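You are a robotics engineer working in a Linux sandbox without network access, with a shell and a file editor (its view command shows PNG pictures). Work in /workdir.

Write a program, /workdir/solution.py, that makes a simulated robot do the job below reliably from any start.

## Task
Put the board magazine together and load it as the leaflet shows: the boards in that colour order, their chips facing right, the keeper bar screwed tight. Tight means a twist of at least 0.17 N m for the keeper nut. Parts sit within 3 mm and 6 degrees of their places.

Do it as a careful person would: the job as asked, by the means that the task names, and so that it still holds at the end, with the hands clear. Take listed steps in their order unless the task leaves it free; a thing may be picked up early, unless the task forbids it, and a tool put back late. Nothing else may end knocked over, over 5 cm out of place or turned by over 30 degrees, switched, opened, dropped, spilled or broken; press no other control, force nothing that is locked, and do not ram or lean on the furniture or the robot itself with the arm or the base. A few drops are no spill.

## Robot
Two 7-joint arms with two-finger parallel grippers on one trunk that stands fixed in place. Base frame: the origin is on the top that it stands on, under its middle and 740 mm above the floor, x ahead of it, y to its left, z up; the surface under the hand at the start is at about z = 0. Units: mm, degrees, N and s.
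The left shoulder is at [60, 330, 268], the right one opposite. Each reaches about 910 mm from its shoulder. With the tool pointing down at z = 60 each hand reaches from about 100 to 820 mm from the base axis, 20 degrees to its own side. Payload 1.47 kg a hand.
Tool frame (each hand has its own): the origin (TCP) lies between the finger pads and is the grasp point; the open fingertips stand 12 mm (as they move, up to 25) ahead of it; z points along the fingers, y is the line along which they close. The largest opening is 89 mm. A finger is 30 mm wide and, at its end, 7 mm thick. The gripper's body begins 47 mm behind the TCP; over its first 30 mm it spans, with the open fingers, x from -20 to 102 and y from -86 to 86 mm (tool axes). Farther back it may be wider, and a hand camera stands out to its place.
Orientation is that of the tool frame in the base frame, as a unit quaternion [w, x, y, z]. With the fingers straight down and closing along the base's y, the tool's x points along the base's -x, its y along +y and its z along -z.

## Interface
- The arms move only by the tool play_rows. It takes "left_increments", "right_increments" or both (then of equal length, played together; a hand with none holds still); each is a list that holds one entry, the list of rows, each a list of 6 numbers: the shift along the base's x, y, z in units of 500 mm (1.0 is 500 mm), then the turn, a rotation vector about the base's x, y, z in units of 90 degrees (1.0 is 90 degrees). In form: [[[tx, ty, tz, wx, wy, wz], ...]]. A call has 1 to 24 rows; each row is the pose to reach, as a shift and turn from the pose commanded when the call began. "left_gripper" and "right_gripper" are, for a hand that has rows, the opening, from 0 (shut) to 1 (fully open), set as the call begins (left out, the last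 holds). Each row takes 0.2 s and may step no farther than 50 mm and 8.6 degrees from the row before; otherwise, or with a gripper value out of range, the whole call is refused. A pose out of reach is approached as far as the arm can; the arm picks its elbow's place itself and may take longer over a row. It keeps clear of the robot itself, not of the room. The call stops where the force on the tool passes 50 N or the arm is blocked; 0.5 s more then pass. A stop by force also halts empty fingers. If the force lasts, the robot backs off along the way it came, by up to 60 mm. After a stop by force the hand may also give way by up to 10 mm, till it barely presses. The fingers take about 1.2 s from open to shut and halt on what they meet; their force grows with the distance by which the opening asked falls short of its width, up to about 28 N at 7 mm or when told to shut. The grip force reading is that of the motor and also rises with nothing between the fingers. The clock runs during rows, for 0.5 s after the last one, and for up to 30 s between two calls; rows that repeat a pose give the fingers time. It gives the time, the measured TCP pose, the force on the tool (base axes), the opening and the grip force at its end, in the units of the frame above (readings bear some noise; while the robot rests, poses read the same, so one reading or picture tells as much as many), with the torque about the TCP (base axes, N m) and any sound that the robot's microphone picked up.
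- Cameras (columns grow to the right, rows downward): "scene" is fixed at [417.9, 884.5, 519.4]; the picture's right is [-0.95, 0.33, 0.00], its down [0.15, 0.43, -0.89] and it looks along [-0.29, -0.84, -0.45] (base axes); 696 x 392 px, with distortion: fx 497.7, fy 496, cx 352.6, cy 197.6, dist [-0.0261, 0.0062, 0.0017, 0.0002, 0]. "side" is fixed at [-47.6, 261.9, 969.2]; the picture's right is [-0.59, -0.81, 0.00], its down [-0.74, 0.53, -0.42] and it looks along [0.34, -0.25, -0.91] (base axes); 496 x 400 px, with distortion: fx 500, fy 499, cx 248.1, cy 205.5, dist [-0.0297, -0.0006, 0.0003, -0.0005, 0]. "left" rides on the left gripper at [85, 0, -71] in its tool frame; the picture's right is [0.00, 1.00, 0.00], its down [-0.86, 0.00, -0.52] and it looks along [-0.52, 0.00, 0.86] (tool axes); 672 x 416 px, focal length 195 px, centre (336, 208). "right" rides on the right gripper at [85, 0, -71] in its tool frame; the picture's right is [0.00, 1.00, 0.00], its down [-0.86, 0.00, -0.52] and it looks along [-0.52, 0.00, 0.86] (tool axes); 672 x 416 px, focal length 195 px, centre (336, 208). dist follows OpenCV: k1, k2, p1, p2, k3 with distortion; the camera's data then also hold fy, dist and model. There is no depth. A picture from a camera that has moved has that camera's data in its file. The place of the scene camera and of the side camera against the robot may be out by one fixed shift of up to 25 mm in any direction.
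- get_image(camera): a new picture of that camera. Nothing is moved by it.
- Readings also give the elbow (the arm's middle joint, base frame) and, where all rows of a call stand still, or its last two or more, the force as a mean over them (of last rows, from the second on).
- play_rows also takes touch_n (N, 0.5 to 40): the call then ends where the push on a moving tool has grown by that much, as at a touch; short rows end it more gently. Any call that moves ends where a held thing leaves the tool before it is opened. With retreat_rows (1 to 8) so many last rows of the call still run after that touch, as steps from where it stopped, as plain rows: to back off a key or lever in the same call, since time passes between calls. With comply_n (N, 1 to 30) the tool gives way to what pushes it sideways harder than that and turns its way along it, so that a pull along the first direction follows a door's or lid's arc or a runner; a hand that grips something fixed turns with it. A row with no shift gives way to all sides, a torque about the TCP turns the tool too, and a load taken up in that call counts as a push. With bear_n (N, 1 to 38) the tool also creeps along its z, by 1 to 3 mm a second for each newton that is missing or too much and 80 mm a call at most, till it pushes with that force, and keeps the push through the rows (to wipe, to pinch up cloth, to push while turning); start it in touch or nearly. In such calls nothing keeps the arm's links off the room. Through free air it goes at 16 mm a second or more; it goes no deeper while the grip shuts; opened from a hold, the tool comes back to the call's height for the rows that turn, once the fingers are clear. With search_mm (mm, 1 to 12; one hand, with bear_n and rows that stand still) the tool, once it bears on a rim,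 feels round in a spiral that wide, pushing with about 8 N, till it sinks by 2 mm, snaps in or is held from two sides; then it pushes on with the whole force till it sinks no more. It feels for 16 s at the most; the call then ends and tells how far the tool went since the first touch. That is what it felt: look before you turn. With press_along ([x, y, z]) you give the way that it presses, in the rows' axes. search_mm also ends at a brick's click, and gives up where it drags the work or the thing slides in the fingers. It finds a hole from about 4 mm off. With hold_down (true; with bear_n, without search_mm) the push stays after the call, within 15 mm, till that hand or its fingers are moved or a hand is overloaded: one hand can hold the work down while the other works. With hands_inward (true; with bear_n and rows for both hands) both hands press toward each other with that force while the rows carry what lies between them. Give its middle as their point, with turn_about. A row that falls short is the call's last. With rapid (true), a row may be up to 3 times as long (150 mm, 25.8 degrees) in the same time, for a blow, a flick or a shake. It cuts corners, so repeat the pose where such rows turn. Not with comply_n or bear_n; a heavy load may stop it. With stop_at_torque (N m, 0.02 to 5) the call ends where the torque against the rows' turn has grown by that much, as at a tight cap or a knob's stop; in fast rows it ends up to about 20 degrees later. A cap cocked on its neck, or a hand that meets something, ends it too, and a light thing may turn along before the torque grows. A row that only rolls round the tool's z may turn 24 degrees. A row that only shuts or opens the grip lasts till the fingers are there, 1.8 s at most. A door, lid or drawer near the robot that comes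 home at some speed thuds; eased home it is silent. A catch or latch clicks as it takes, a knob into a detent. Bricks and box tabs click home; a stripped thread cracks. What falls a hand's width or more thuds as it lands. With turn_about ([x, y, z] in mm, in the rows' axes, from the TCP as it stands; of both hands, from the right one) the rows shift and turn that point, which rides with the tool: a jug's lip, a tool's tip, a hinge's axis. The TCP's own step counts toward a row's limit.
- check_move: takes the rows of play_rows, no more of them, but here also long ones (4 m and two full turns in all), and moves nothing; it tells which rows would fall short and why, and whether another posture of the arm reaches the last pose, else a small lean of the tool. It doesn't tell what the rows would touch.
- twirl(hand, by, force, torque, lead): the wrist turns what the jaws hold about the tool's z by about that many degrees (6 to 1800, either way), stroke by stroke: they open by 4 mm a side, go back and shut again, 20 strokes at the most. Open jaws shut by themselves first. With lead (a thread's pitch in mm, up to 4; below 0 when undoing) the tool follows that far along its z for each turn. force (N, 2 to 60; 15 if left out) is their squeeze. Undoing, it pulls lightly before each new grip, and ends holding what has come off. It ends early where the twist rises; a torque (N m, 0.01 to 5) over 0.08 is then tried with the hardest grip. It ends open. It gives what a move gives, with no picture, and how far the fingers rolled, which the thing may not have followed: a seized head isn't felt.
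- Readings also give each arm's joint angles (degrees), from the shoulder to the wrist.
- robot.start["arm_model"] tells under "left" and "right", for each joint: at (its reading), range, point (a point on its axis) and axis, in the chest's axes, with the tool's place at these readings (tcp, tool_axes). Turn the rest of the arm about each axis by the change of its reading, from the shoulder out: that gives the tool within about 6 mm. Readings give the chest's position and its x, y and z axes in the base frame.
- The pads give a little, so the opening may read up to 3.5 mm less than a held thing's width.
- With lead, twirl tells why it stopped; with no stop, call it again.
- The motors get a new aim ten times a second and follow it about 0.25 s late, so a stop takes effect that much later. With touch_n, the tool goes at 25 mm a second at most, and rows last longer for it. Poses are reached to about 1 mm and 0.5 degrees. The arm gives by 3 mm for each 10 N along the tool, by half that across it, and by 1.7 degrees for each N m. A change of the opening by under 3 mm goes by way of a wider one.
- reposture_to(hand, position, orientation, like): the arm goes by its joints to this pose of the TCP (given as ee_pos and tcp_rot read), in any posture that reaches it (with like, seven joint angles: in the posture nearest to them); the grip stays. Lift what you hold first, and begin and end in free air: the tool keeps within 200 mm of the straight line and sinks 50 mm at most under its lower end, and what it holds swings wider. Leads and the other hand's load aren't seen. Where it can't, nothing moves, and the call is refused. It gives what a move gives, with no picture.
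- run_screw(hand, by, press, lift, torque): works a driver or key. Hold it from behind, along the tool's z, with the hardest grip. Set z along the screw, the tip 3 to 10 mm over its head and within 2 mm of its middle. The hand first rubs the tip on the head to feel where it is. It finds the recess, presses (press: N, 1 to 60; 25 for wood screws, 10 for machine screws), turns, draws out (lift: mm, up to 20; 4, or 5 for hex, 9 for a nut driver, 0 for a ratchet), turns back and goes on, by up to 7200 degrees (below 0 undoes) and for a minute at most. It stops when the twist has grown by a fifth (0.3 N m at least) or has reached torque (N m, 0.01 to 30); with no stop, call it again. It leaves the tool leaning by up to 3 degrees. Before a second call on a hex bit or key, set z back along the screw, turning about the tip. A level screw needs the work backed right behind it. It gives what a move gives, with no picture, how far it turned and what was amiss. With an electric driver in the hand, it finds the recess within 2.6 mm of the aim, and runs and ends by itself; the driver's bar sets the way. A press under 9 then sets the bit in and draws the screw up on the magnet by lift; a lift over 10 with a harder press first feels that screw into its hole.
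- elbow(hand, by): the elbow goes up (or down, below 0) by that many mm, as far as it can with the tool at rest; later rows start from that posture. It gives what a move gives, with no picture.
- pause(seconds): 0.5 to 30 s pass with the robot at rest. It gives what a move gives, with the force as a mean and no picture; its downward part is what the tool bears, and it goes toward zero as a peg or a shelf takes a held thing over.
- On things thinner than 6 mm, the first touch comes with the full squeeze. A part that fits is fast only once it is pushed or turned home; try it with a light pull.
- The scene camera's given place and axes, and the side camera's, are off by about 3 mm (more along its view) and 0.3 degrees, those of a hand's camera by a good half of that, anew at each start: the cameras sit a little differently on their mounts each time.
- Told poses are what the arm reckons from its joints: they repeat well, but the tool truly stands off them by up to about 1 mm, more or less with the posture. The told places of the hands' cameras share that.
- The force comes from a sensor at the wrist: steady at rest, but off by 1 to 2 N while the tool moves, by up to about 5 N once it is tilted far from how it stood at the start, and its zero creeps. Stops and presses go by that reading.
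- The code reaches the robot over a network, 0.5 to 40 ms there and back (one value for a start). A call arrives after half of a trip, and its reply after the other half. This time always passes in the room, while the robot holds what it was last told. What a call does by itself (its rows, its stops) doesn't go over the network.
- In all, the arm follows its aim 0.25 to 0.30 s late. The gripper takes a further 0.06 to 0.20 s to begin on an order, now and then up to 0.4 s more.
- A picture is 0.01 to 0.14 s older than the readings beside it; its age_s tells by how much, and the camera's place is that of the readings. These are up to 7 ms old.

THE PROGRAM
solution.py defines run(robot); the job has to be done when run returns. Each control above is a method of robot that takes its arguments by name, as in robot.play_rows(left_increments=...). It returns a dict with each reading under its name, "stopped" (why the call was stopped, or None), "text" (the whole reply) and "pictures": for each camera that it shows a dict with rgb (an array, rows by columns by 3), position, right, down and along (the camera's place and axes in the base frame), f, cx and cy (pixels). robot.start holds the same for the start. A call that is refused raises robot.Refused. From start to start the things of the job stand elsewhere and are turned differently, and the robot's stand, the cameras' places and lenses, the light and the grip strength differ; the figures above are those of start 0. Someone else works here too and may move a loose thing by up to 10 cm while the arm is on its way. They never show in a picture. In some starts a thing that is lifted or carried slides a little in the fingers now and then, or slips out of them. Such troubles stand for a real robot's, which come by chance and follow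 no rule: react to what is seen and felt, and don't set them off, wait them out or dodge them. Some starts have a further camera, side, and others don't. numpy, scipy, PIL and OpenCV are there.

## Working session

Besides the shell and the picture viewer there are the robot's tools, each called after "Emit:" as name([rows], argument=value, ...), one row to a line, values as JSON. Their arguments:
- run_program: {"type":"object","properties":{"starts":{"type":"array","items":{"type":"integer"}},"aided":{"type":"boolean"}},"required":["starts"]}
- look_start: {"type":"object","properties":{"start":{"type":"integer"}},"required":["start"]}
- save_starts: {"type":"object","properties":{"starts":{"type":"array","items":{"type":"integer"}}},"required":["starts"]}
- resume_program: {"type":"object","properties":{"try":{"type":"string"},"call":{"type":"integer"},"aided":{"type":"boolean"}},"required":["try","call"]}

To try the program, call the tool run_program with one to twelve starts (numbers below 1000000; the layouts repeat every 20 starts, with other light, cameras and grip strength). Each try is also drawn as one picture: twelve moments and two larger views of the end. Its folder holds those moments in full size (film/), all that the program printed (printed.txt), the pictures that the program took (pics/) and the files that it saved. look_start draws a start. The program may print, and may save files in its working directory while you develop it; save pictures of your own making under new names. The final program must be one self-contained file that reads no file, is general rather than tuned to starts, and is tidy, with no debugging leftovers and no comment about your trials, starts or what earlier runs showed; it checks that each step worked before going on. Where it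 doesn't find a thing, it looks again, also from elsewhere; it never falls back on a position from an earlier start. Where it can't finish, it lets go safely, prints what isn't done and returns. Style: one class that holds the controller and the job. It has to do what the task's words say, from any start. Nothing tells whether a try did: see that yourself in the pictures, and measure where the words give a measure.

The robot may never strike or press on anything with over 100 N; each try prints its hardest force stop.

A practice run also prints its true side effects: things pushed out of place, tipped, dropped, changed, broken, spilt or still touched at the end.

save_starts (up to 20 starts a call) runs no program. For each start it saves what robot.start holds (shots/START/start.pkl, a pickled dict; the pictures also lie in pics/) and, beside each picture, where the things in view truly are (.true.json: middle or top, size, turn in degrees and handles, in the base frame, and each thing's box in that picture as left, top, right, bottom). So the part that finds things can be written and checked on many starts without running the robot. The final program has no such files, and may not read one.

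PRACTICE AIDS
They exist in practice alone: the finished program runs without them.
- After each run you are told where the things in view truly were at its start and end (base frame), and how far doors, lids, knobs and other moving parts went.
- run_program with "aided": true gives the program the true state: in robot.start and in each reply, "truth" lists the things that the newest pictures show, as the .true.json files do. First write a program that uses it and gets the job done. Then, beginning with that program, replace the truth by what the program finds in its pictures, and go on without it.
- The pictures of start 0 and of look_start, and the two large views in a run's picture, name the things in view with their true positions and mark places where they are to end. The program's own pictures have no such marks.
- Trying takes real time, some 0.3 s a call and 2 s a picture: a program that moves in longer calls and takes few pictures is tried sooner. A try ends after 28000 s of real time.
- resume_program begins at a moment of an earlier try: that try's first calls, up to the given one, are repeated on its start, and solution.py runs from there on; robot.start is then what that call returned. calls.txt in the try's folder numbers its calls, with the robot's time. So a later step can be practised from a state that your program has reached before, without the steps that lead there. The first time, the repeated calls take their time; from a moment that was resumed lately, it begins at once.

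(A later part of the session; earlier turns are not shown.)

```bash
cd /workdir; tail -n 20 m/out_*.txt; tail -n 40 m/log9.txt | cut -c1-220; cat lg.sh
```

```text
==> m/out_16_3_flat_13_back.txt <==
 1 MOCK 155 dropped end plate 155.39999999999986 [-41. 266.5 24. -70.1 -68. 68. ]
 1 the end plate slipped out; trying again
 1 the board slipped out; trying again
 1 the magazine is built, loaded and screwed tight
 1 16 sim 1203 real 145 pictures 139

==> m/out_2_2_flat_5_flat.txt <==
 1 MOCK 67 hand right wall11 -4.0 [129.7 -0.3 97.7]
 1 MOCK 105 dropped wall 104.9000000000007 [185.4 74. 22.5 -67.2 72.4 -72.4]
 1 the wall slipped out; trying again
 1 MOCK 271 dropped end plate 271.399999999995 [ 51.9 369.8 10. 90. -1.9 -1.9]
 1 the end plate slipped out; trying again
 1 the magazine is built, loaded and screwed tight
 1 2 sim 1291 real 208 pictures 144

==> m/out_5.txt <==
 1 MOCK 71 hand right wall11 -5.1 [130.6 0.1 97.7]
 1 the magazine is built, loaded and screwed tight
 1 5 sim 1073 real 127 pictures 125

==> m/out_9_14_flat.txt <==
  976.2   460 LOCATE nut13
  981.1   461     l play_  [-160.6   37.1  131.2] F [0, 0, 0] op 88.8 [38, -51, 48, 162, 28, 82, 84]  
  982.4   461     l play_  [-168.8   68.8  108.8] F [0, 0, 0] op 88.8 [40, -53, 52, 166, 30, 83, 87]  
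  984.9   461     l repos  [-168.8   68.8  108.8] F [0, 0, 0] op 88.8 [89, -36, 0, 168, 0, 73, 119]  
  984.9   461   look 127 l True [-97.3  77.4 189.1] kit [235.07 120.51  -0.1   -0.02   0.01   0.13]
  989.8   461     l play_  [-169.     8.9  235.9] F [0, 0, 0] op 88.8 [116, -35, -23, 143, -8, 95, 11]  
  990.7   461     l play_  [-169.2    9.   236.2] F [0, 0, 0] op 88.8 [116, -35, -23, 143, -8, 95, 11]  
  993.2   461     l repos  [-169.2    9.   236.2] F [0, 0, 0] op 88.8 [89, -32, 0, 143, 0, 94, -1]  
  993.2   461   look 128 l True [-166.4  -95.6  263.2] kit [233.73 119.66   0.12   0.09  -0.     0.04]
  998.1   462     l play_  [-169.1   55.6  129.6] F [0, 0, 0] op 88.8 [114, -38, -26, 163, -13, 78, -113]  
 1000.0   462     l play_  [-169.4   68.3  109.3] F [0, 0, 0] op 88.8 [118, -41, -32, 167, -17, 76, -134]  
 1002.5   462     l repos  [-169.4   68.3  109.3] F [0, 0, 0] op 88.8 [89, -36, 0, 168, 0, 73, -151]  
 1002.5   462   look 129 l True [-212.7  102.9  202.7] kit [234.19 120.99   0.45  -0.08  -0.04   0.08]
 1002.5   464   likeliest 3 12 [-69.2 114.7  17.9   2.5   0.7 -91.7] lean 2 0.99 1650
 1002.5   464   likeliest 3 12 [-68.9 114.6  17.7   4.2 -11.2 -88.7] lean 11 0.97 1633
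 1002.5   466   likeliest 3 18 [-69.2 114.7  17.9  -0.   -0.   -0.4] lean 0 1.0 1655
 1002.5   466   likeliest 3 18 [-69.5 114.5  19.   35.6 -34.1 -82.9] lean 45 0.81 1557
 1002.5   466 park left
 1017.1   466     l repos  [ 92.5  53.7 805. ] F [0, 0, 0] op 88.8 [30, -35, 0, 78, 0, 72, 0]  
 1022.0   466     r play_  [-22.2 113.9 249.5] F [0, 0, 0] op 88.8 [50, 19, 30, 93, -11, 65, 79]  
 1023.5   466     r play_  [-69.3 114.7 187.1] F [0, 0, 0] op 88.8 [55, 25, 30, 95, -13, 64, 88]  
 1026.0   466     r repos  [-69.3 114.7 187.1] F [0, 0, 0] op 88.8 [80, 22, 0, 95, 0, 63, 79]  
 1026.0   467   look 130 r True [ 19.  115.8 260.6] kit [234.56 120.4   -0.83   0.04  -0.05   0.14]
 1026.0   467 park right
 1026.0   467   veto right [-69.6 115.1 187.5] -> [  91.9 -296.2  806.9] 26 left hand would fall short: row 3
 1035.1   467     r repos  [  92.  -296.3  806.4] F [0, 0, 0] op 88.8 [30, -35, 0, 78, 0, 72, 0]  
 1040.0   467     l play_  [-68.9   8.6 243.6] F [0, 0, 0] op 88.8 [51, -30, 17, 140, -2, 92, -26]  
 1042.5   467     l repos  [-68.9   8.6 243.6] F [0, 0, 0] op 88.8 [71, -29, 0, 140, -8, 92, -18]  
 1042.5   467   look 131 l True [-67.4 -94.9 271.9] kit [233.93 119.6   -0.16   0.08   0.01   0.03]
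 1042.5   468 park left
 1049.9   468     l repos  [ 92.9  57.4 805.3] F [0, 0, 0] op 88.8 [30, -35, 0, 79, 0, 72, 0]  
 1054.8   468     r play_  [-68.8 114.4 267.5] F [0, 0, 0] op 88.8 [61, 21, 23, 86, -8, 75, -35]  
 1055.9   468     r play_  [-69.3 114.7 267.5] F [0, 0, 0] op 88.8 [61, 21, 23, 85, -8, 76, -35]  
 1058.4   468     r repos  [-69.3 114.7 267.5] F [0, 0, 0] op 88.8 [80, 20, 0, 85, 0, 75, -41]  
 1058.4   468   look 132 r True [-113.6  190.8  340.7] kit [234.1  120.14  -0.34  -0.08   0.01   0.16]
 1058.4   471   likeliest 3 12 [-69.3 114.4  18.3  -3.5   0.3  57.4] lean 3 1.0 586
 1058.4   471   likeliest 3 12 [-69.3 114.5  18.2   3.   -4.1  21.6] lean 5 1.0 585
 1058.4   472   likeliest 3 18 [-69.3 114.5  18.1  -0.1   0.    2.3] lean 0 1.0 588
 1058.4   472   likeliest 3 18 [-69.7 114.4  18.9  35.3  34.6  83.8] lean 45 0.81 547
 1058.4   472 locate gave None [-69.3 114.5  18.1  -0.1   0.    2.3]
#!/bin/bash
# lg.sh file from to [regex-exclude]
awk -v a=${2:-0} -v b=${3:-1e9} '$1>=a && $1<=b' $1 | grep -Ev "${4:-elbow|  look|park}" | sed -E 's/F \[0, 0, 0\] //; s/ +/ /g; s/\[ /[/g; s/ \]/]/g' | cut -c1-${W:-190}
```

```bash
cd /workdir; cat src/d_job.py | sed -n 1,480p
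```

```text
# ---------------------------------------------------------------- the controller and the job

class MagazineBuilder:
    """An InterruptedError means that a step went amiss and is to be tried afresh; a RuntimeError ends the job."""

    def __init__(self, robot):
        self.robot, self.reading = robot, robot.start
        self.arms = {hand: arm_model(robot.start, hand) for hand in HANDS}
        self.aim = {hand: self.told(hand) for hand in HANDS}
        self.kit = {hand: np.eye(4) for hand in HANDS}
        self.sightings = {hand: [np.eye(4)] for hand in HANDS}
        self.mount = {hand: np.eye(4) for hand in HANDS}
        self.leaflet = joined()
        self.parts, self.order = [], []
        self.setbacks, self.knocks, self.caution, self.barred = 0, 0, 0.0, []
        self.random = np.random.default_rng(0)

    # ------------------------------------------------------------ readings and plain moves

    def told(self, hand):
        """The tool's pose in the base frame."""
        w, x, y, z = self.reading[hand + '_tcp_rot']
        return frame(self.reading[hand + '_ee_pos'], *Rotation.from_quat([x, y, z, w]).as_matrix().T)

    def tool(self, hand):
        """The tool's pose in the kit's frame."""
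        return inverse(self.kit[hand]) @ self.told(hand)

    def joints(self, hand):
        return np.array(self.reading[hand + '_joint angles'], float)

    def opening(self, hand):
        return min(max(self.reading[hand + '_opening'], 0), FULL_OPENING)

    def load(self, hand):
        """The part that the hand holds, or None."""
        return next((item for item in self.parts if item.hand == hand), None)

    def setback(self, what):
        """The error for a plan that did not work. After each one, plans are chosen with more variety."""
        self.setbacks += 1
        return InterruptedError(what)

    def variety(self):
        """A cost that is added by chance, so that a plan that failed is not simply repeated."""
        return self.random.uniform(0, 3 * min(self.setbacks, 5))

    def persist(self, step, *arguments):
        """Runs a step, and up to twice more if it goes amiss."""
        for last in (False, False, True):
            try:
                return step(*arguments)
            except InterruptedError as mishap:
                if last:
                    raise RuntimeError(mishap) from mishap
                print(f'{mishap}; trying again')

    def call(self, control, **arguments):
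        """Runs a control and takes in its readings. Gives why it stopped, if it did."""
        try:
            self.reading = getattr(self.robot, control)(**arguments)
        except self.robot.Refused as refusal:
            self.aim = {hand: self.told(hand) for hand in HANDS}
            raise self.setback(f'a move was refused: {refusal}') from refusal
        stop = self.reading['stopped'] or ''
        for hand in HANDS:
            lag = step_between(self.aim[hand], self.told(hand))
            self.aim[hand] = stepped(self.aim[hand], lag * (1 if stop or length(lag) > 1.5 else 0.3))
        for item in filter(None, map(self.load, HANDS)):
            item.pose = self.tool(item.hand) @ item.hold
            if self.opening(item.hand) < 0.4 * item.grasp.width:
                hand, item.hand, item.sure = item.hand, None, False
                self.grip(hand, 12)
                raise InterruptedError(f'the {item.kind.name} slipped out')
        return stop

    def path(self, hand, poses, pace):
        """The straight way through the poses in the base frame, in steps of at most pace mm."""
        return path_through([self.aim[hand], *(self.kit[hand] @ pose for pose in poses)], pace)[1:]

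    def rows(self, hand, path):
        rows = [(step_between(self.aim[hand], pose) / (500, 500, 500, 90, 90, 90)).tolist() for pose in path]
        return {hand + '_increments': [rows]}

    def allows(self, hand, *poses):
        """Whether the robot, which keeps clear of itself, finds that the tool can go through the poses."""
        path = self.path(hand, poses, 45)
        stride = len(path) // 24 + 1
        try:
            reply = self.robot.check_move(**self.rows(hand, path[(len(path) - 1) % stride::stride]))
        except self.robot.Refused:
            return False
        return 'fall short' not in reply['text']

    def move(self, hand, *poses, opening=None, pace=45.0, **options):
        """Leads the tool straight through the poses, at most pace mm a row. Gives why it stopped, if it did."""
        path = self.path(hand, poses, pace)
        path += path[-1:]
        if opening is not None:
            options[hand + '_gripper'] = min(opening / FULL_OPENING, 1.0)
        for first in range(0, len(path), 22):
            some = path[first:first + 22]
            rows, self.aim[hand] = self.rows(hand, some), some[-1]
            stop = self.call('play_rows', **rows, **options)
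            if stop and 'touch_n' in options:
                return stop
            if length(step_between(some[-1], self.told(hand))) > 5:
                self.caution = min(self.caution + 4, 8)
                self.knocks += 'force' in stop
                raise self.setback(f'the {hand} arm did not get there: {stop or "it fell short"}')
        return ''

    def grip(self, hand, opening):
        self.call('play_rows', **{hand + '_increments': [[[0.0] * 6]],
                                  hand + '_gripper': min(opening / FULL_OPENING, 1.0)})

    def bear(self, hand, force, rows, way=np.zeros(3), **options):
        """Presses straight down with a steady force for some rows, after going the given way in long ones."""
        count = int(length(way) / 42) + 1
        whole = np.r_[self.kit[hand][:3, :3] @ way / 500, 0, 0, 0]
        options[hand + '_increments'] = [[(whole * min(k / count, 1)).tolist() for k in range(1, count + rows)]]
        self.call('play_rows', bear_n=force, press_along=[0, 0, -1], **options)
        self.aim[hand] = shift(z=-0.3 * max(self.reading[hand + '_contact_force'][2], 0)) @ self.told(hand)

    # ------------------------------------------------------------ what is in the way

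    def things(self, *without):
        """All that is known to stand on the table."""
        items = [item for item in self.parts if item.pose is not None and not any(item is other for other in without)]
        return joined(KIT, KIT_FITTINGS, self.leaflet, *(placed(item.pose, item.solids) for item in items))

    def body(self, hand, joints=None):
        """One arm from its foot to the fingers, as it stands now or at some joint angles."""
        arm = self.arms[hand]
        tool = self.told(hand) if joints is None else forward(arm, joints)[0]
        links = arm_solids(arm, self.joints(hand) if joints is None else joints)
        return placed(inverse(self.kit[hand]), joined(links, placed(tool, hand_solids(self.opening(hand)))))

    def surroundings(self, hand, *without, other=None):
        """What a hand has to keep off: the things, and the rest of the robot, with the other arm as it stands now
        or at some joint angles."""
        return SimpleNamespace(things=self.things(self.load(hand), *without),
                               robot=joined(placed(inverse(self.kit[hand]), STAND), self.body(OTHER[hand], other)))

    def room(self, hand, joints, around, most, opening=None):
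        """The gap that the arm keeps at some joint angles, up to the most that matters. The gap of what it carries
        counts by half; that to the robot threefold, as the robot keeps clear of itself anyway."""
        arm, item, kit = self.arms[hand], self.load(hand), inverse(self.kit[hand])
        links, tool = placed(kit, arm_solids(arm, joints)), kit @ forward(arm, joints)[0]
        gripper = placed(tool, hand_solids(opening or self.opening(hand)))
        moving, far = joined(links[2:], gripper), most / 3 + self.caution
        own = min(clearance(moving, around.robot, far), clearance(gripper, links[:3], far))
        gap = min(clearance(moving, around.things, most), 3 * (own - self.caution))
        if item:
            others = joined(around.things, around.robot, links[:3])
            gap = min(gap, clearance(placed(tool @ item.hold, item.solids), others, 2 * most) / 2)
        return gap

    def reach(self, hand, *poses):
        """The joint angles at the last of the poses, if the arm can go through them with its elbow up.
        A pose to which no way was found counts as out of reach."""
        if any(whose == hand and length(step_between(pose, poses[0])) < 30 for whose, pose in self.barred):
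            return None
        arm = self.arms[hand]
        joints = posture(arm, self.kit[hand] @ poses[0])
        if joints is None or abs(joints[6]) > 163:
            return None
        for pose in poses[1:]:
            joints = None if joints is None else follow(arm, self.kit[hand] @ pose, joints, 12)
        return joints

    def free_at(self, hand, pose, around, margin):
        joints = self.reach(hand, pose)
        return joints is not None and self.room(hand, joints, around, margin + 1) >= margin

    # ------------------------------------------------------------ longer ways

    def route(self, hand, goal, opening):
        """The poses of a way to the goal: up, across with evenly turning joints, and down, as low as can be. Where
        no height will do, ways that first back off or bend are tried, ever more boldly. None if there is no way."""
        arm, kit, start, around = self.arms[hand], self.kit[hand], self.tool(hand), self.surroundings(hand)
        now, final, random = follow(arm, kit @ start, self.joints(hand), limit=0), posture(arm, kit @ goal), self.random
        if now is None or final is None:
            return None
        leaving = min(1, self.room(hand, now, around, 4, opening) - 3)

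        def passes(poses, joints, margin):
            """The joint angles at the end of the poses, if the arm keeps the margin all along."""
            for pose in poses if joints is not None else ():
                joints = follow(arm, kit @ pose, joints, 12)
                if joints is None or self.room(hand, joints, around, 13, opening) < margin:
                    return None
            return joints

        def leg(pose, height, boldness):
            back = random.choice((0, 60, 130)) if boldness else 0
            corner = shift(*random.normal(size=2) * 5 * boldness) @ pose @ shift(z=-back)
            return [pose, corner, shift(z=max(height - corner[2, 3], 0)) @ corner]

        def way_over(height, boldness):
            up, down, bow = leg(start, height, boldness), leg(goal, height, boldness), random.normal(size=7) * 2.5
            end = passes(down[-1:], final, 12)
            begin = None if end is None else passes(path_through(up, 20), now, leaving)
            if begin is None:
                return None
            turning, distance = np.abs(end - begin) + 3 * boldness * np.abs(bow), length((up[-1] - down[-1])[:3, 3])
            postures = [begin + share * (end - begin) + np.sin(np.pi * share) * boldness * bow
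                        for share in np.linspace(0, 1, 2 * int(max(turning.max() / 6.5, distance / 36)) + 3)]
            across = [inverse(kit) @ forward(arm, joints)[0] for joints in postures]
            free = passes(path_through(down[::-1], 20), passes(across, begin, 12), 0) is not None
            return [up[1], *across[::2], down[1], goal] if free else None

        for boldness in range(12):
            heights = min(start[2, 3], goal[2, 3]) + np.arange(25 * random.integers(boldness + 1), 400, 25)
            way = next(filter(None, (way_over(height, boldness) for height in heights)), None)
            if way and self.allows(hand, *way):
                return way
        return None

    def raise_elbow(self, hand, least=18):
        """Undoes the sideways drift that long ways give the elbow, if it is that large and there is room."""
        now, best = self.joints(hand), posture(self.arms[hand], self.told(hand))
        if best is None or not least < np.abs(best - now).max() < 120:
            return
        around = self.surroundings(hand)
        if all(self.room(hand, joints, around, 21) > 20 for joints in np.linspace(now, best, 7)):
            self.call('reposture_to', hand=hand, position=list(self.reading[hand + '_ee_pos']),
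                      orientation=list(self.reading[hand + '_tcp_rot']), like=best.tolist())

    def travel(self, hand, goal, opening=None, make_room=True):
        """Goes to a pose round all that is in the way. The other hand makes room if it is idle and stands in
        the way there or a little lower. Where there is no way, that hand is parked, and then this one too."""
        other, joints = OTHER[hand], self.reach(hand, goal)
        make_room = make_room and not self.load(other)
        if make_room and joints is not None and (
                self.caution or clearance(swept(self.body(hand, joints)[3:]), self.body(other), 15) < 15):
            self.park(other)
        for parked in (None, other, hand) if make_room else (None,):
            if parked:
                self.park(parked)
            self.raise_elbow(hand)
            way = self.route(hand, goal, max(opening or 0, self.opening(hand)))
            if way:
                self.move(hand, *way, opening=opening)
                return self.raise_elbow(hand)
        self.barred.append((hand, goal))
        raise self.setback(f'the {hand} hand has no free way')

    def park(self, hand):
        """High up, where the other arm can pass below, and with the shoulder turned out of its way."""
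        pose = inverse(self.kit[hand]) @ forward(self.arms[hand], PARKED)[0]
        if length(step_between(self.tool(hand), pose)) > 10:
            self.travel(hand, pose, make_room=False)
        self.raise_elbow(hand, 3)

    # ------------------------------------------------------------ looking

    def usual_kit(self, hand):
        """Where the kit stands for that arm, by all its pictures so far."""
        x, y, yaw = np.median([(*kit[:2, 3], heading(kit)) for kit in self.sightings[hand]], 0)
        return shift(x, y) @ turn(z=yaw)

    def register(self, hand, view, kit, spread, least=0.55):
        """Matches a picture to the kit, starting from a guess at the kit's place. Tells whether that worked."""
        def assume(pose):
            self.kit[hand], view.pose = pose, inverse(pose) @ view.told @ self.mount[hand]
            view.robot = joined(placed(inverse(pose), STAND), *map(self.body, HANDS))

        assume(kit)
        correction, seen = fit_pose([view], KIT, self.things()[len(KIT):], np.eye(4), spread, spacing=4.0)
        assume(kit @ correction if seen > least else self.usual_kit(hand))
        return seen > least

    def look(self, hand):
        """A picture from the hand's camera. It also tells that arm, as it now stands, just where the kit is."""
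        view = make_view(self.robot.get_image(camera=hand)['pictures'][hand])
        view.matched = self.register(hand, view, self.usual_kit(hand), (1.3, 1.3, 0.7, 0.11, 0.11, 0.13))
        self.sightings[hand] += [self.kit[hand]] * view.matched
        for item in filter(None, map(self.load, HANDS)):
            item.pose = self.tool(item.hand) @ item.hold
        return view

    def seek_kit(self, hand, view):
        """Matches a picture of the whole table to the kit, wherever that stands, and tells whether that worked.
        If the kit has moved, what does not stand on it stays where it is."""
        before, spread = self.usual_kit(hand), (5, 5, 2, 0.25, 0.25, 1.2)
        if self.register(hand, view, before, spread):
            return True
        view.pose = view.told @ self.mount[hand]
        if not self.register(hand, view, find_kit(view), spread, 0.65):
            return False
        self.sightings = {either: [self.kit[hand]] for either in HANDS}
        self.kit[OTHER[hand]] = self.usual_kit(hand)
        change = inverse(self.usual_kit(hand)) @ before
        self.leaflet = placed(change, self.leaflet)
        for item in self.parts:
            if item.pose is not None and item.pose[2, 3] < 14:
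                item.pose = change @ item.pose
        return True

    def overview(self, hand):
        """Three pictures of the table from high up, with the camera turned a different way in each."""
        views, side = [], SIDE[hand]
        for x, y, yaw in ((300, 150, 0), (330, 330, -90), (300, 270, -180)):
            pose = shift(x, side * y, 390) @ turn(z=side * yaw) @ DOWN
            self.travel(hand, inverse(self.kit[hand]) @ pose, FULL_OPENING)
            view = self.look(hand)
            views += [view] * self.seek_kit(hand, view)
        self.park(hand)
        return views

    def look_around(self, target, distance):
        """Up to three pictures of a spot with the TCP about that far off, and the camera on another side in each."""
        views, around = [], {hand: self.surroundings(hand, other=PARKED) for hand in HANDS}
        last = None
        for yaw in (180, 60, -60):
            choices = []
            for hand, (x, y), spin, back in product(HANDS, LEANS, (0, 30), (0, 50, 110, 190)):
                pose = shift(*target) @ turn(25 * x, 25 * y) @ turn(z=yaw + spin) @ DOWN @ shift(z=-distance - back)
                eye = (pose @ CAMERA)[:3, 3]
                hidden = (1 - cast(eye, (target - eye)[None], around[hand].things)[0][0]) * length(target - eye) > 35
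                choices.append((abs(x + y) + back / 40 + 4 * hidden + (hand != last) + self.variety(), hand, pose))
            best = SimpleNamespace(cost=np.inf)
            for cost, hand, pose in sorted(choices, key=lambda choice: choice[0]):
                joints = self.reach(hand, pose) if cost < best.cost else None
                if joints is not None and cost + 2 * strain(joints) < best.cost and self.room(
                        hand, joints, around[hand], 31, FULL_OPENING) > 30:
                    best = SimpleNamespace(cost=cost + 2 * strain(joints), hand=hand, pose=pose)
            if best.cost < np.inf:
                last = best.hand
                self.travel(last, best.pose, FULL_OPENING)
                views.append(self.look(last))
        return views

    def station(self, hand, target):
        """Puts the idle hand where its camera sees a pose from the side, as nearly face on as it can,
        with the hand clear above its own camera and out of the working hand's way."""
        around = self.surroundings(hand)
        working = self.body(OTHER[hand])[4:]
        backed_off = placed(shift(*-HOVER * self.tool(OTHER[hand])[:3, 2] - 30 * Z), working)
        around.robot = joined(around.robot, swept(working), backed_off)
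        bearings = sorted((turn(z=SIDE[hand] * angle)[:3, 0] for angle in (80, 65, 50, 35, 100, 115, 130, 145)),
                          key=lambda bearing: -abs(bearing @ target[:3, 1]) - 0.3 * bearing[0])
        for bearing, distance, rise in product(bearings, (240, 290), (50, 100)):
            eye = target[:3, 3] + distance * bearing
            eye[2] = max(eye[2], 125) + rise
            along = unit(target[:3, 3] - eye)
            right = unit(np.cross(Z, along))
            pose = frame(eye, right, np.cross(along, right), along) @ inverse(CAMERA)
            if self.free_at(hand, pose, around, 22):
                near = length(step_between(self.tool(hand), pose)) < 50
                if not near or self.room(hand, self.joints(hand), around, 16) < 15:
                    self.travel(hand, pose, 70, False)
                return
        self.park(hand)

    def look_with_both(self):
        return [self.look(hand) for hand in HANDS]

    def identify(self, item, views):
        """Seeks the part all over the pictures, and in its places; tells whether it was found."""
        known, kind = self.things(item), item.kind
        for view in views:
            compare(view, known, kind)
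        sought = bar_solids(90) if kind is BAR else item.solids
        bulk = solid(*kind.half, sought['paint'][0], kind is NUT)[0]
        guesses = [guess for pose in search_poses(views, bulk) for guess in flips_of(kind, pose)]
        places = [place for place in (item.store, item.goal) if place is not None]
        guesses += [shift(z=rise) @ place for place in places for rise in (0, 0.7 * kind.stroke)]
        found = []
        for pose, seen, support in ranked_fits(views, sought, known, guesses, (2.5, 2.5, 2.5, 4, 4, 4)):
            in_place = any(is_near(pose, place) for place in places)
            if seen > 0.4 and support > 60 and (in_place or can_rest(kind, pose, sought, known)):
                found.append((support * (1 + seen) * (1 + 0.3 * (in_place and kind.thin)), pose))
        if not found:
            return False
        score, pose = max(found, key=lambda fit: fit[0])
        pivot = shift(*pose[:3, 3])
        if kind is BAR:
            pose = settled_bar(views, known, rests_of_bar(pose, known) + places)
            item.solids = bar_solids(lean_of(pose))
        if item.store is not None and is_near(pose, item.store):
            pose = item.store
        elif kind is NUT:
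            rest, seen, support = ranked_fits(views, item.solids, known, rests_of_nut(pose[:3, 3], known),
                                              (2, 2, 0.3, 0.5, 0.5, 15), pivot)[0]
            pose = rest if support * (1 + seen) > 0.9 * score else pose
        elif kind.thin and not any(is_near(pose, place) for place in places):
            pose = best_by_edges(views, item.solids, known, flips_of(kind, pose), (1.5, 1.5, 1.5, 2, 2, 2), pivot)[0]
        item.pose = pose
        return True

    def locate(self, item):
        """Looks where the part was last seen, from afar if it was in the air then, and closely at what is found.
        Where it is not there, looks over the whole table."""
        wide_looks = 0
        for _ in range(8):
            if item.pose is None:
                wide_looks += 1
                if wide_looks > 2:
                    break
                self.identify(item, [view for hand in HANDS for view in self.overview(hand)])
                continue
            close, spot = clearance(placed(item.pose, item.solids), self.things(item)) < 5, item.pose[:3, 3]
            views = self.look_around(*(spot, 50 + 0.8 * item.kind.half[0]) if close else (spot * (1, 1, 0), 230))
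            item.pose = None
            if self.identify(item, views) and (
                    item.pose is item.store or close and length(item.pose[:3, 3] - spot) < 50):
                item.sure, item.store = True, item.store if item.pose is item.store else None
                return
        raise RuntimeError(f'the {item.kind.name} is nowhere to be seen')

    # ------------------------------------------------------------ choosing a grasp

    def tightness(self, hand, joints, around, opening):
        """A cost for a posture: how near the arm comes to the robot and, but for its fingers, to the things."""
        if joints is None:
            return np.inf
        body = self.body(hand, joints)
        robot = self.room(hand, joints, SimpleNamespace(things=joined(), robot=around.robot), 90, opening) / 3
        things = clearance(joined(body[3:6], body[-6:]), around.things, 30)
        return np.inf if robot < 4 or things < 1 else (30 - robot) ** 2 / 100 + (30 - things) ** 2 / 200

    def choose_seat(self, item, hand, grasp, hold, wrist, goals=None):
        """Which way round to put the part in, and how far above its seat the fingers must stop; or None."""
        around, gripper, seats = self.surroundings(hand, item, other=PARKED), hand_solids(grasp.width + 6), []
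        kind = item.kind
        for goal in goals or [item.goal @ turn(z=yaw) for yaw in kind.turns]:
            tool = goal @ inverse(hold)
            if lean_of(tool @ DOWN) > 70:
                continue
            gaps = [clearance(placed(shift(z=z) @ tool, gripper), around.things, 2) for z in range(kind.drop + 25)]
            drop = max((z + 1 for z, gap in enumerate(gaps) if gap < 0.7), default=0)
            joints = self.reach(hand, shift(z=kind.stroke + 25) @ tool, shift(z=drop) @ tool)
            tight = self.tightness(hand, joints, around, grasp.width + 6)
            if drop <= kind.drop and tight < np.inf:
                cost = drop / 6 + abs(joints[6] - wrist) / 150 + strain(joints) + tight + self.variety()
                seats.append(SimpleNamespace(goal=goal, drop=drop, cost=cost))
        return min(seats, key=lambda seat: seat.cost, default=None)

    def choose_opening(self, item, grasp, tool):
        """How wide the fingers should be on their way to a grasp, with a cost for how tight that is; or None."""
        obstacles, openings = self.things(item), []
        if clearance(placed(tool, hand_solids(grasp.width)), obstacles, 1) < -0.6:
            return None
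        for slack in {min(slack, item.kind.slack) for slack in (18, 10, 4.5)}:
            opening = min(grasp.width + slack, FULL_OPENING)
            gap = min(clearance(placed(tool @ shift(z=-back), hand_solids(opening)), obstacles, 4)
                      for back in (2.5, 15, 35, 60))
            if gap > -1.5:
                openings.append((8 / slack + (4 - gap) ** 2 / 2.5, opening))
        return min(openings, default=None)

    def choose_grasp(self, item, pose, hands, other=PARKED):
        """The best hand, grasp and opening for the part at a pose, or None. The other arm's joint angles are given.
        A grasp with which the part cannot be put in comes last, and never where the other hand holds the part."""
        around = {hand: self.surroundings(hand, item, other=other) for hand in hands}
        best, steepest = SimpleNamespace(cost=np.inf), 100 if item.hand else 70
        ways = [(grasp.cost + lean_of(pose @ grasp.pose @ DOWN) / 20 + 40 * (not grasp.placing) + self.variety(), grasp)
                for grasp in item.kind.grasps if lean_of(pose @ grasp.pose @ DOWN) < steepest]
        for cost, grasp in sorted(ways, key=lambda way: way[0]):
            tool = pose @ grasp.pose
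            choice = self.choose_opening(item, grasp, tool) if cost < best.cost else None
            for hand in hands if choice and cost + choice[0] < best.cost else ():
                stops = [tool @ shift(z=-HOVER), tool] + [shift(z=50) @ tool] * (not item.hand)
                postures = [self.reach(hand, *stops[:count + 1]) for count in range(len(stops))]
                tight = max(self.tightness(hand, joints, around[hand], choice[1]) for joints in postures)
                joints = postures[1]
                if tight == np.inf:
                    continue
                total = (cost + choice[0] + tight + strain(joints) + abs(joints[6] - self.joints(hand)[6]) / 400
                         + 2 * (SIDE[hand] * pose[1, 3] < -100))
                if total < best.cost and grasp.placing:
                    seat = self.choose_seat(item, hand, grasp, inverse(grasp.pose), joints[6])
                    total += seat.cost if seat else np.inf if item.hand else 40
                elif total < best.cost:
                    total += np.inf if item.hand else crowding(item.kind, grasp)
                if total < best.cost:
```

```bash
cd /workdir; cat src/d_job.py | sed -n 480,960p
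```

```text
                if total < best.cost:
                    best = SimpleNamespace(cost=total, hand=hand, grasp=grasp, opening=choice[1])
        return best if best.cost < np.inf else None

    # ------------------------------------------------------------ picking up

    def confirm(self, item, view):
        """Refines the part's pose by a picture from just above it, and which way a board faces."""
        known, guesses, pivot = self.things(item), [item.pose], foot_of(item)
        if pivot is None:
            pivot, spread = shift(*item.pose[:3, 3]), (2, 2, 1.5 if item.hand else 0.2, 0.4, 0.4, 1.5)
        else:
            spread = (1, 0.2, 0.3, 4, 0.3, 0.3)
            if item.kind is BOARD:
                guesses.append(item.pose @ turn(z=180))
        compare(view, known, item.kind)
        pose, seen, support = ranked_fits([view], item.solids, known, guesses, spread, pivot)[0]
        if seen < 0.35 or support <= 0 and not item.hand:
            item.sure = item.hand is not None
            raise InterruptedError(f'the {item.kind.name} is not where it was')
        turned = length(step_between(item.pose, pose)[3:]) > 90
        item.pose = pose
        if item.hand:
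            item.hold = inverse(self.tool(item.hand)) @ pose
        if turned:
            raise InterruptedError(f'the {item.kind.name} faces the other way')

    def take(self, item, plan):
        """Closes a hand on the part, be it on the table or in the other hand."""
        hand, grasp, giver = plan.hand, plan.grasp, item.hand
        self.travel(hand, steadied(item) @ grasp.pose @ shift(z=-HOVER), max(plan.opening, grasp.width + 14))
        self.confirm(item, self.look(hand))
        pose = steadied(item)
        tool, top = pose @ grasp.pose, (0, 0, item.kind.half[2])
        if foot_of(item) is not None and grasp.placing:
            astride = tool @ shift(z=moved(inverse(grasp.pose), top)[2] + 7 - fingertip(plan.opening))
            askew = shift(*(moved(item.pose, top) - moved(pose, top)))
            self.move(hand, askew @ astride @ shift(z=-15))
            self.move(hand, askew @ astride, pace=4, touch_n=6)
            self.move(hand, astride, astride, astride, opening=plan.opening)
        else:
            self.move(hand, tool @ shift(z=-35), tool @ shift(z=-18), opening=plan.opening, pace=10)
        self.move(hand, tool, pace=3, touch_n=6)
        short = moved(inverse(self.tool(hand)), tool[:3, 3])[2]
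        if short < 5:
            self.grip(hand, 0)
        if short >= 5 or not -4 < self.opening(hand) - grasp.width < 3:
            self.let_go(hand, plan.opening)
            item.sure = giver is not None
            raise self.setback(f'the fingers did not get hold of the {item.kind.name}')
        off = untwist(inverse(self.tool(hand)) @ tool) * (1, 0, 1, 0, 1, 0)
        item.hand, item.grasp, item.hold = hand, grasp, twist(off) @ inverse(grasp.pose)
        if giver:
            self.let_go(giver, self.opening(giver) + 16, 90)
        else:
            self.move(hand, shift(z=25) @ self.tool(hand), pace=10)

    def let_go(self, hand, opening, back=HOVER):
        item = self.load(hand)
        if item:
            item.hand = None
        self.grip(hand, opening)
        self.move(hand, self.tool(hand) @ shift(z=-back), pace=15)

    def touches(self, item, around):
        """The hands and poses in which shut fingers can stand on a lying part, with costs; the cheapest first."""
        known, shut, found = self.things(item), hand_solids(0), []
        leans = [(0, 0), *product((20, 40), range(0, 360, 45))]
        for spot, yaw, (lean, toward) in product((0, 0.4, -0.4), range(0, 360, 45), leans):
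            above = shift(*moved(item.pose, spot * item.kind.half[0] * X) + 60 * Z) @ turn(z=toward) @ turn(x=lean)
            tool = lowered(above @ turn(z=yaw) @ DOWN @ shift(z=-fingertip(0)), shut, placed(item.pose, item.solids))
            gap = clearance(placed(tool, shut), known, 8)
            if gap > 1:
                found.append((5 * abs(spot) + lean / 10 + (8 - gap) / 2 + self.variety(), tool))
        options = ((cost, hand, tool) for cost, tool in sorted(found, key=lambda touch: touch[0]) for hand in HANDS
                   if self.tightness(hand, self.reach(hand, shift(z=40) @ tool, tool), around[hand], 1) < 8)
        return list(islice(options, 40))

    def choose_drag(self, item):
        """A hand, the pose of its shut fingers on a lying part, and a way to drag it: to where it can be taken,
        or else as far as can be from where it has lain so far. None if it cannot be dragged."""
        around = {hand: self.surroundings(hand, item, other=PARKED) for hand in HANDS}
        known, touches, best = self.things(item), self.touches(item, around), SimpleNamespace(cost=np.inf)
        everything = joined(known, *(around[hand].robot for hand in HANDS))
        item.haunts.append(item.pose[:3, 3])

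        def can_drag(hand, tool, way):
            stops = [shift(*share * way) @ tool for share in (0.4, 0.8, 1.15)]
            return all(clearance(placed(stop, hand_solids(0)), known, 2) > 1 for stop in stops) and self.tightness(
                hand, self.reach(hand, shift(z=40) @ tool, stops[-1]), around[hand], 1) < 8

        for way, pose in sorted(slides(item, everything), key=lambda slide: length(slide[0]) / 30 + self.variety()):
            touch = next((touch for touch in touches if can_drag(*touch[1:], way)), None)
            if touch is None:
                continue
            plan, novelty = self.choose_grasp(item, pose, HANDS), length(item.haunts - pose[:3, 3], axis=1).min()
            cost = (plan.cost if plan else 500 - 3 * novelty) + touch[0] + length(way) / 30 + 2 * self.variety()
            if cost < best.cost:
                best = SimpleNamespace(cost=cost, hand=touch[1], tool=touch[2], way=way, pose=pose)
            if best.cost < 12 + 2 * self.variety():
                break
        return best if best.cost < np.inf else None

    def drag(self, item, plan):
        """Drags the part briskly, so that it rides over the slots, and a little farther than it is to go."""
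        hand, self.setbacks = plan.hand, self.setbacks + 1
        self.travel(hand, shift(z=40) @ plan.tool, 0)
        self.look(hand)
        self.move(hand, shift(z=-6) @ plan.tool, pace=3, touch_n=5)
        item.pose, item.sure = plan.pose, False
        self.bear(hand, 5, 4)
        self.bear(hand, 5, 4, 1.15 * plan.way)
        self.move(hand, shift(z=HOVER) @ self.tool(hand), pace=15)

    def pick_up(self, item, misses):
        """Takes the part. One that has strayed to where that cannot be done, or keeps failing, is dragged away."""
        plan = self.choose_grasp(item, steadied(item), HANDS)
        stuck = plan is None or misses % 4 == 3 and item.store is None and foot_of(item) is None
        way_out = self.choose_drag(item) if stuck else None
        if way_out:
            self.drag(item, way_out)
        elif plan:
            self.take(item, plan)
        elif self.caution or self.barred:
            self.caution, self.barred = 0.0, []
        else:
            raise RuntimeError(f'the {item.kind.name} lies where no hand can take it')

    def choose_meeting(self, item):
        """A pose in which the hand holds the part between the arms such that the other can see and take it."""
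        giver, taker, side = item.hand, OTHER[item.hand], SIDE[item.hand]
        around, spots = self.surroundings(giver, other=PARKED), []
        for yaw, lean, roll in product((0, 30, 60), (90, 60, 30), range(0, 360, 30)):
            held = turn(z=side * yaw) @ turn(x=-side * lean) @ DOWN @ turn(z=roll) @ item.hold
            awkward = 4 * (1 + held[:3, 2] @ unit(np.array((0.2, 0.4 * side, -0.9))))
            for x, y, z in product((300, 380), (60, -20, 140), (260, 330)) if awkward < 2.7 else ():
                pose = inverse(self.kit[giver]) @ frame((x, -side * y, z), *held[:3, :3].T)
                tool = pose @ inverse(item.hold)
                joints = self.reach(giver, tool, tool @ shift(z=-90))
                if joints is not None and self.room(giver, joints, around, 31) > 30:
                    hidden = 2 * abs(pose[2, 1]) * item.kind.thin
                    spots.append((strain(joints) + abs(joints[4]) / 60 + awkward + hidden + self.variety(), pose, tool))
        for _, pose, tool in sorted(spots, key=lambda spot: spot[0])[:40]:
            joints = self.reach(giver, tool)
            if self.free_at(giver, tool, around, 30) and self.choose_grasp(item, pose, [taker], joints):
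                return tool
        return None

    def hand_over(self, item):
        """Holds the part between the arms, looks which way round it is, and takes it with the other hand."""
        giver, taker = item.hand, OTHER[item.hand]
        meeting = self.choose_meeting(item)
        if meeting is None:
            return self.lay_down(item)
        self.travel(giver, meeting)
        self.station(taker, item.pose)
        views = self.look_with_both()
        item.pose = best_by_edges(views, item.solids, self.things(item), flips_of(item.kind, item.pose),
                                  (3, 1, 3, 2, 4, 2), self.tool(giver))[0]
        item.hold = inverse(self.tool(giver)) @ item.pose
        plan = self.choose_grasp(item, item.pose, [taker], self.joints(giver))
        if plan is None:
            raise self.setback(f'the {item.kind.name} has to be held another way')
        self.take(item, plan)

    # ------------------------------------------------------------ putting in

    def check_hold(self, item):
        """Sees with both cameras how the part sits in the fingers. The pads leave it free only to slide and turn
        between them. A nut may have turned far, and a part that had gone astray may be the other way round."""
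        views, tool, known = self.look_with_both(), self.tool(item.hand), self.things(item)
        tilt, pads = 0.12 if item.kind.thin else 1, tool @ shift(z=15)
        starts = [(1.5, 0), (6, 0), *((6, angle) for angle in (-60, -40, -20, 20, 40, 60) if item.kind is NUT)]
        near, *others = (fit_pose(views, item.solids, known, stepped(item.pose, np.r_[0, 0, 0, angle * tool[:3, 1]]),
                                  (free, 0.7, free, tilt, free, tilt), pads) for free, angle in starts)
        far = max(others, key=lambda fit: fit[1])
        pose, seen = far if far[1] > near[1] + 0.08 else near
        if item.store is None and item.kind is not NUT:
            pose, seen = best_by_edges(views, item.solids, known, flips_of(item.kind, pose),
                                       (1.5, 0.7, 1.5, tilt, 1.5, tilt), pads)
        if seen < 0.35:
            raise self.setback(f'the {item.kind.name} cannot be made out in the fingers')
        turned = length(step_between(item.pose, pose)[3:])
        item.pose, item.hold = pose, inverse(tool) @ pose
        if turned > 12:
            raise InterruptedError(f'the {item.kind.name} has turned in the fingers')
        return views

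    def drift_of_walls(self, views):
        """How the places between the walls have moved, if these have slid along their slots by much."""
        fits = [(fit_pose(views, wall.solids, self.things(wall), wall.pose, (2, 0.3, 0.3, 0.3, 0.1, 0.1)), wall.pose)
                for wall in self.walls]
        slid = [(pose - before)[1, 3] for (pose, seen), before in fits if seen > 0.5] or [0]
        return spanning(slid[0], slid[-1]) if np.abs(slid).max() > 1.8 else shift()

    def line_up(self, item, goal):
        """Brings the held part just above its seat, by what the cameras show. Gives how the seat has drifted."""
        drift = shift()
        for gap in (10, 6, 6):
            views = self.check_hold(item)
            if gap == 10 and item.kind in (PLATE, BOARD):
                drift = shift(*goal[:3, 3]) @ self.drift_of_walls(views) @ shift(*-goal[:3, 3])
            error = step_between(drift @ goal, item.pose)
            self.move(item.hand, shift(z=item.kind.stroke + gap) @ drift @ goal @ inverse(item.hold), pace=12)
            if gap < 10 and length(error[:2]) < 1.2 and length(error[3:]) < (4 if item.kind is NUT else 1):
                break
        return drift

    def lower(self, item, goal, drop):
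        """Lets the part down into its seat, and tells whether it went in. A thin part that catches is first
        shifted the way the rim pushes it; after that the hand feels for the seat in a spiral."""
        hand, kind, over = item.hand, item.kind, goal @ inverse(item.hold)
        remedies = ['shift'] * 2 * kind.thin + ['feel'] * 2 * kind.search

        def height():
            return item.pose[2, 3] - goal[2, 3]

        for _ in range(8):
            if length((over @ item.hold - goal)[:2, 3]) > 4.5:
                return kind.thin and height() < drop + 1.5
            if not self.move(hand, shift(z=drop or -3) @ over, pace=2, touch_n=5):
                return True
            caught = height()
            if caught > drop + 1.5:
                self.bear(hand, 8, 4)
            if height() < drop + 1.5:
                return True
            if caught - height() > 1.5:
                continue
            if height() < kind.stroke - kind.needed or not remedies:
                break
            push = (self.kit[hand] @ goal)[:3, 1] @ self.reading[hand + '_contact_force']
            if remedies.pop(0) == 'shift' and (abs(push) > 0.8 or not kind.search):
                over = shift(*np.sign(push) * 0.8 * goal[:3, 1]) @ over
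            else:
                self.bear(hand, 10, 2, search_mm=3)
            if caught - height() > 2:
                over = shift(z=-height()) @ self.tool(hand)
            else:
                self.move(hand, shift(z=4) @ self.tool(hand), shift(z=height() + 4) @ over)
        return height() < kind.stroke - kind.needed

    def put_in(self, item):
        """Carries the held part to its seat, lowers it, draws drifted walls back with it and lets go.
        If it is held badly, gets a new hold."""
        hand, kind = item.hand, item.kind
        if not item.grasp.placing:
            return self.hand_over(item)
        if kind is BAR:
            item.solids = bar_solids()
        seat = self.choose_seat(item, hand, item.grasp, item.hold, self.joints(hand)[6])
        if seat:
            self.travel(hand, shift(z=kind.stroke + 25) @ seat.goal @ inverse(item.hold))
            face = heading(self.tool(hand)) + 90 * (kind is NUT)
            self.station(OTHER[hand], shift(*seat.goal[:3, 3] + kind.stroke * Z) @ turn(z=face))
            drift = self.line_up(item, seat.goal)
            seat = self.choose_seat(item, hand, item.grasp, item.hold, 0, [seat.goal])
        if seat is None:
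            return self.lay_down(item)
        if not self.lower(item, drift @ seat.goal, seat.drop):
            self.move(hand, shift(z=kind.stroke + 15) @ self.tool(hand), pace=10)
            raise self.setback(f'the {kind.name} did not go in')
        if length(untwist(drift)) > 0.1:
            self.move(hand, inverse(drift) @ self.tool(hand), pace=1, touch_n=8)
        self.let_go(hand, item.grasp.width + 6)
        item.pose = seat.goal
        self.inspect(item)

    def inspect(self, item):
        """Measures how the part stands after it was let go."""
        views = self.look_with_both()
        item.pose, seen = fit_pose(views, item.solids, self.things(item), item.pose, (1, 0.7, 5, 1.2, 2, 0.5))
        item.sure = seen > 0.35

    def press_home(self, item):
        """Presses the part down with shut fingers, and so feels whether it is all the way in."""
        top, shut = item.goal @ shift(z=item.kind.half[2] + fingertip(0)), hand_solids(0)
        ways = [(hand, top @ turn(z=yaw) @ DOWN) for hand in HANDS for yaw in (0, 90, 180, 270)]
        ways = [(hand, tool) for hand, tool in ways if clearance(placed(tool, shut), self.things(item), 2) > 1
                and self.tightness(hand, self.reach(hand, tool), self.surroundings(hand, other=PARKED), 1) < np.inf]
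        if ways:
            hand, tool = min(ways, key=lambda way: length(step_between(self.tool(way[0]), way[1])))
            self.travel(hand, shift(z=error_of(item)[0][2] + 25) @ tool, 0)
            self.bear(hand, 10, 24)
            item.sure = abs((self.tool(hand) - tool)[2, 3]) < 3.5
            item.pose = item.goal if item.sure else item.pose
            self.move(hand, tool @ shift(z=-HOVER), pace=15)

    def lay_down(self, item):
        """Lowers the held part onto a free spot of the table beside the kit, and lets it go."""
        hand, side = item.hand, SIDE[item.hand]
        around, self.setbacks = self.surroundings(hand, other=PARKED), self.setbacks + 1
        for y, x, yaw in product((470, 520, 420), (60, 160, -20), (90, 0, 180, 270)):
            lean = 35 * (item.kind.thin and abs(item.hold[1, 1]) > 0.7)
            tool = shift(x, side * y, 400) @ turn(z=yaw) @ turn(x=lean) @ DOWN
            load = joined(placed(tool @ item.hold, item.solids), placed(tool, hand_solids(self.opening(hand))))
            rest = shift(z=-clearance(load, GROUND[:1], 500))
            if clearance(placed(rest, load), around.things[around.things['paint'] != 'table']) > 30 and all(
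                    self.free_at(hand, shift(z=z) @ rest @ tool, around, 12) for z in (30, 90)):
                self.travel(hand, shift(z=30) @ rest @ tool)
                self.move(hand, shift(z=-4) @ rest @ tool, pace=3, touch_n=5)
                item.sure = False
                return self.let_go(hand, min(self.opening(hand) + 30, FULL_OPENING))
        raise RuntimeError(f'there is no room to lay the {item.kind.name} down')

    def install(self, item):
        """Brings a part from wherever it is to its place, starting afresh after each mishap."""
        self.setbacks, self.knocks, self.caution, self.barred = 0, 0, 0.0, []
        pressed, misses = False, 0
        for _ in range(32):
            if self.knocks > 2:
                raise RuntimeError(f'something unseen is in the way of the {item.kind.name}')
            try:
                if item.hand:
                    pressed, misses = False, 0
                    self.put_in(item)
                elif not item.sure:
                    self.locate(item)
                elif is_home(item):
                    item.pose = shift(*error_of(item)[0] * item.kind.play) @ item.goal
                    return
                elif stands_high(item) and not pressed:
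                    pressed = True
                    self.press_home(item)
                else:
                    misses += 1
                    self.pick_up(item, misses - 1)
            except InterruptedError as mishap:
                print(f'{mishap}; trying again')
        raise RuntimeError(f'the {item.kind.name} could not be put in')

    def tighten(self, nut):
        """Sets a nut on its stud, runs it down to the bar and twists it tight."""
        self.install(nut)
        on_stud = shift(*nut.goal[:2, 3], nut.pose[2, 3]) @ turn(z=180) @ DOWN @ shift(z=4.5 - fingertip(24))
        options = [(strain(joints), hand) for hand in HANDS
                   for joints in [self.reach(hand, on_stud @ shift(z=-HOVER), on_stud)] if joints is not None]
        if not options:
            raise RuntimeError('a stud is out of reach')
        hand = min(options)[1]
        self.park(OTHER[hand])
        self.travel(hand, on_stud @ shift(z=-HOVER), 38)
        self.look(hand)
        self.move(hand, on_stud @ shift(z=-18))
        self.move(hand, on_stud, pace=4, touch_n=6)
        tight = any('rose to the torque' in self.call('twirl', hand=hand, by=1800, force=15, torque=NUT_TWIST, lead=1)
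                    for _ in range(5))
        self.let_go(hand, 38)
        nut.pose = shift(*nut.goal[:2, 3], NUT_HOME)
        self.station(OTHER[hand], nut.pose)
        self.inspect(nut)
        if not (tight and nut.sure and nut.pose[2, 3] < NUT_HOME + 2):
            raise InterruptedError('a keeper nut is not tight on the bar')

    # ------------------------------------------------------------ the job

    def take_stock(self):
        """Finds the kit, the leaflet and the parts, and learns how the cameras sit on the hands."""
        self.walls = [part(WALL, wall_solids(), shift(146 + 17.4 * s, 0, 8) @ turn(z=-90 * s) @ turn(x=3) @ shift(z=36),
                           shift(WALL_X * s, 0, 50) @ turn(z=-90 * s)) for s in (-1, 1)]
        self.plates = [part(PLATE, plate_solids(), shift(-36, 225 * s, 30) @ turn(z=90)) for s in SIDES]
        self.boards = [part(BOARD, board_solids(), shift(x, y * s, 8) @ turn(x=4) @ shift(z=44))
                       for s in SIDES for y in (200, 280) for x in (46, 126)]
        self.bar = part(BAR, bar_solids(), shift(88, 0, 20) @ turn(z=90), shift(z=121) @ turn(z=90))
        self.nuts = [part(NUT, nut_solids(), None) for _ in SIDES]
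        self.parts = [*self.walls, *self.plates, *self.boards, self.bar, *self.nuts]
        views = []
        for hand in HANDS:
            own = self.overview(hand)
            if len(own) < 2:
                own += self.overview(hand)
            if len(own) < 2:
                raise RuntimeError('the kit is nowhere to be seen')
            self.mount[hand] = calibrate(own)
            self.sightings[hand] = [view.told @ self.mount[hand] @ inverse(view.pose) for view in own]
            self.kit[hand] = self.usual_kit(hand)
            views += own
        self.read_order(views)
        self.read_racks(views)
        for nut in self.nuts:
            self.identify(nut, views)

    def read_order(self, views):
        """Reads the leaflet in all pictures, and from closer by till two readings agree."""
        readings = list(filter(None, map(read_leaflet, views)))
        for x, y in ((100, -100), (130, -30), (130, -170), (70, 40), (130, 110), (70, -240)):
            hand = 'right' if moved(self.kit['right'], (x, y, 0))[1] < 60 else 'left'
            pose = shift(x, y, 300) @ turn(y=-12) @ DOWN
            if self.reach(hand, pose) is None:
                continue
            self.travel(hand, pose, FULL_OPENING)
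            reading = read_leaflet(self.look(hand))
            if reading:
                self.leaflet = placed(reading[0], LEAFLET)
                if any(reading[1] == other[1] for other in readings):
                    self.order = reading[1]
                    return print('the leaflet shows', ', '.join(self.order))
                readings.append(reading)
        raise RuntimeError('the leaflet could not be read')

    def read_racks(self, views):
        """The colour of each board, by the vote of the pictures in which nothing hides it."""
        for board in self.boards:
            points = moved(board.pose, [(x, 0, z) for x in (-14, -7, 0, 7, 14) for z in (20, 27, 34, 40)])
            known = self.things(board)
            votes = [colour_at(view, points) for view in views if
                     (cast(view.pose[:3, 3], points - view.pose[:3, 3], joined(known, view.robot))[0] > 1).all()]
            if not set(votes) & set(COLOURS):
                votes = [colour_at(view, points) for view in self.look_around(board.pose[:3, 3], 130)]
            board.colour = max(COLOURS, key=votes.count)
            board.solids = board_solids(board.colour)
        if sorted(board.colour for board in self.boards) != sorted(self.order):
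            raise RuntimeError('the boards in the racks do not match the leaflet')

    def across_walls(self, y, z):
        """The place of a plate or a board that spans the walls as they truly stand."""
        return shift(0, y, z) @ spanning(*(wall.pose[1, 3] for wall in self.walls))

    def build_walls(self):
        for wall in self.walls:
            self.install(wall)

    def fit_plates(self):
        for plate, side in zip(self.plates, SIDES):
            plate.goal = self.across_walls(side * PLATE_Y, 64)
            self.install(plate)

    def load_boards(self):
        """The left four and then the right four, each from the middle outward. A board comes from the far
        rack if it can, which leaves the near hand free to watch it."""
        for groove in (3, 2, 1, 0, 4, 5, 6, 7):
            board = min((board for board in self.boards if board.goal is None and board.colour == self.order[groove]),
                        key=lambda board: (board.pose[1, 3] * GROOVES[groove] > 0, -abs(board.pose[1, 3])))
            board.goal = self.across_walls(GROOVES[groove], 72)
            self.install(board)

    def lay_bar(self):
        self.install(self.bar)

    def screw_nuts(self):
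        self.nuts.sort(key=lambda nut: np.inf if nut.pose is None else -nut.pose[1, 3])
        for nut, side in zip(self.nuts, SIDES):
            nut.goal = shift(0, side * STUD_Y, NUT_STARTED)
            self.persist(self.tighten, nut)

    def withdraw(self, hand):
        """Lays down what the hand still holds, and parks it."""
        if self.load(hand):
            self.lay_down(self.load(hand))
        self.park(hand)

    def do_job(self):
        steps = [('taking stock', self.take_stock), ('the walls', self.build_walls),
                 ('the end plates', self.fit_plates), ('the boards', self.load_boards),
                 ('the keeper bar', self.lay_bar), ('the keeper nuts', self.screw_nuts)]
        try:
            while steps:
                self.persist(steps[0][1])
                steps.pop(0)
            print('the magazine is built, loaded and screwed tight')
        except RuntimeError as trouble:
            print(f'stopped, as {trouble}. Not done:', ', '.join(name for name, _ in steps))
        for hand in sorted(HANDS, key=lambda hand: self.load(hand) is None):
            try:
                self.persist(self.withdraw, hand)
            except RuntimeError as trouble:
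                print(f'the {hand} hand is not parked, as {trouble}')


def run(robot):
    MagazineBuilder(robot).do_job()
```

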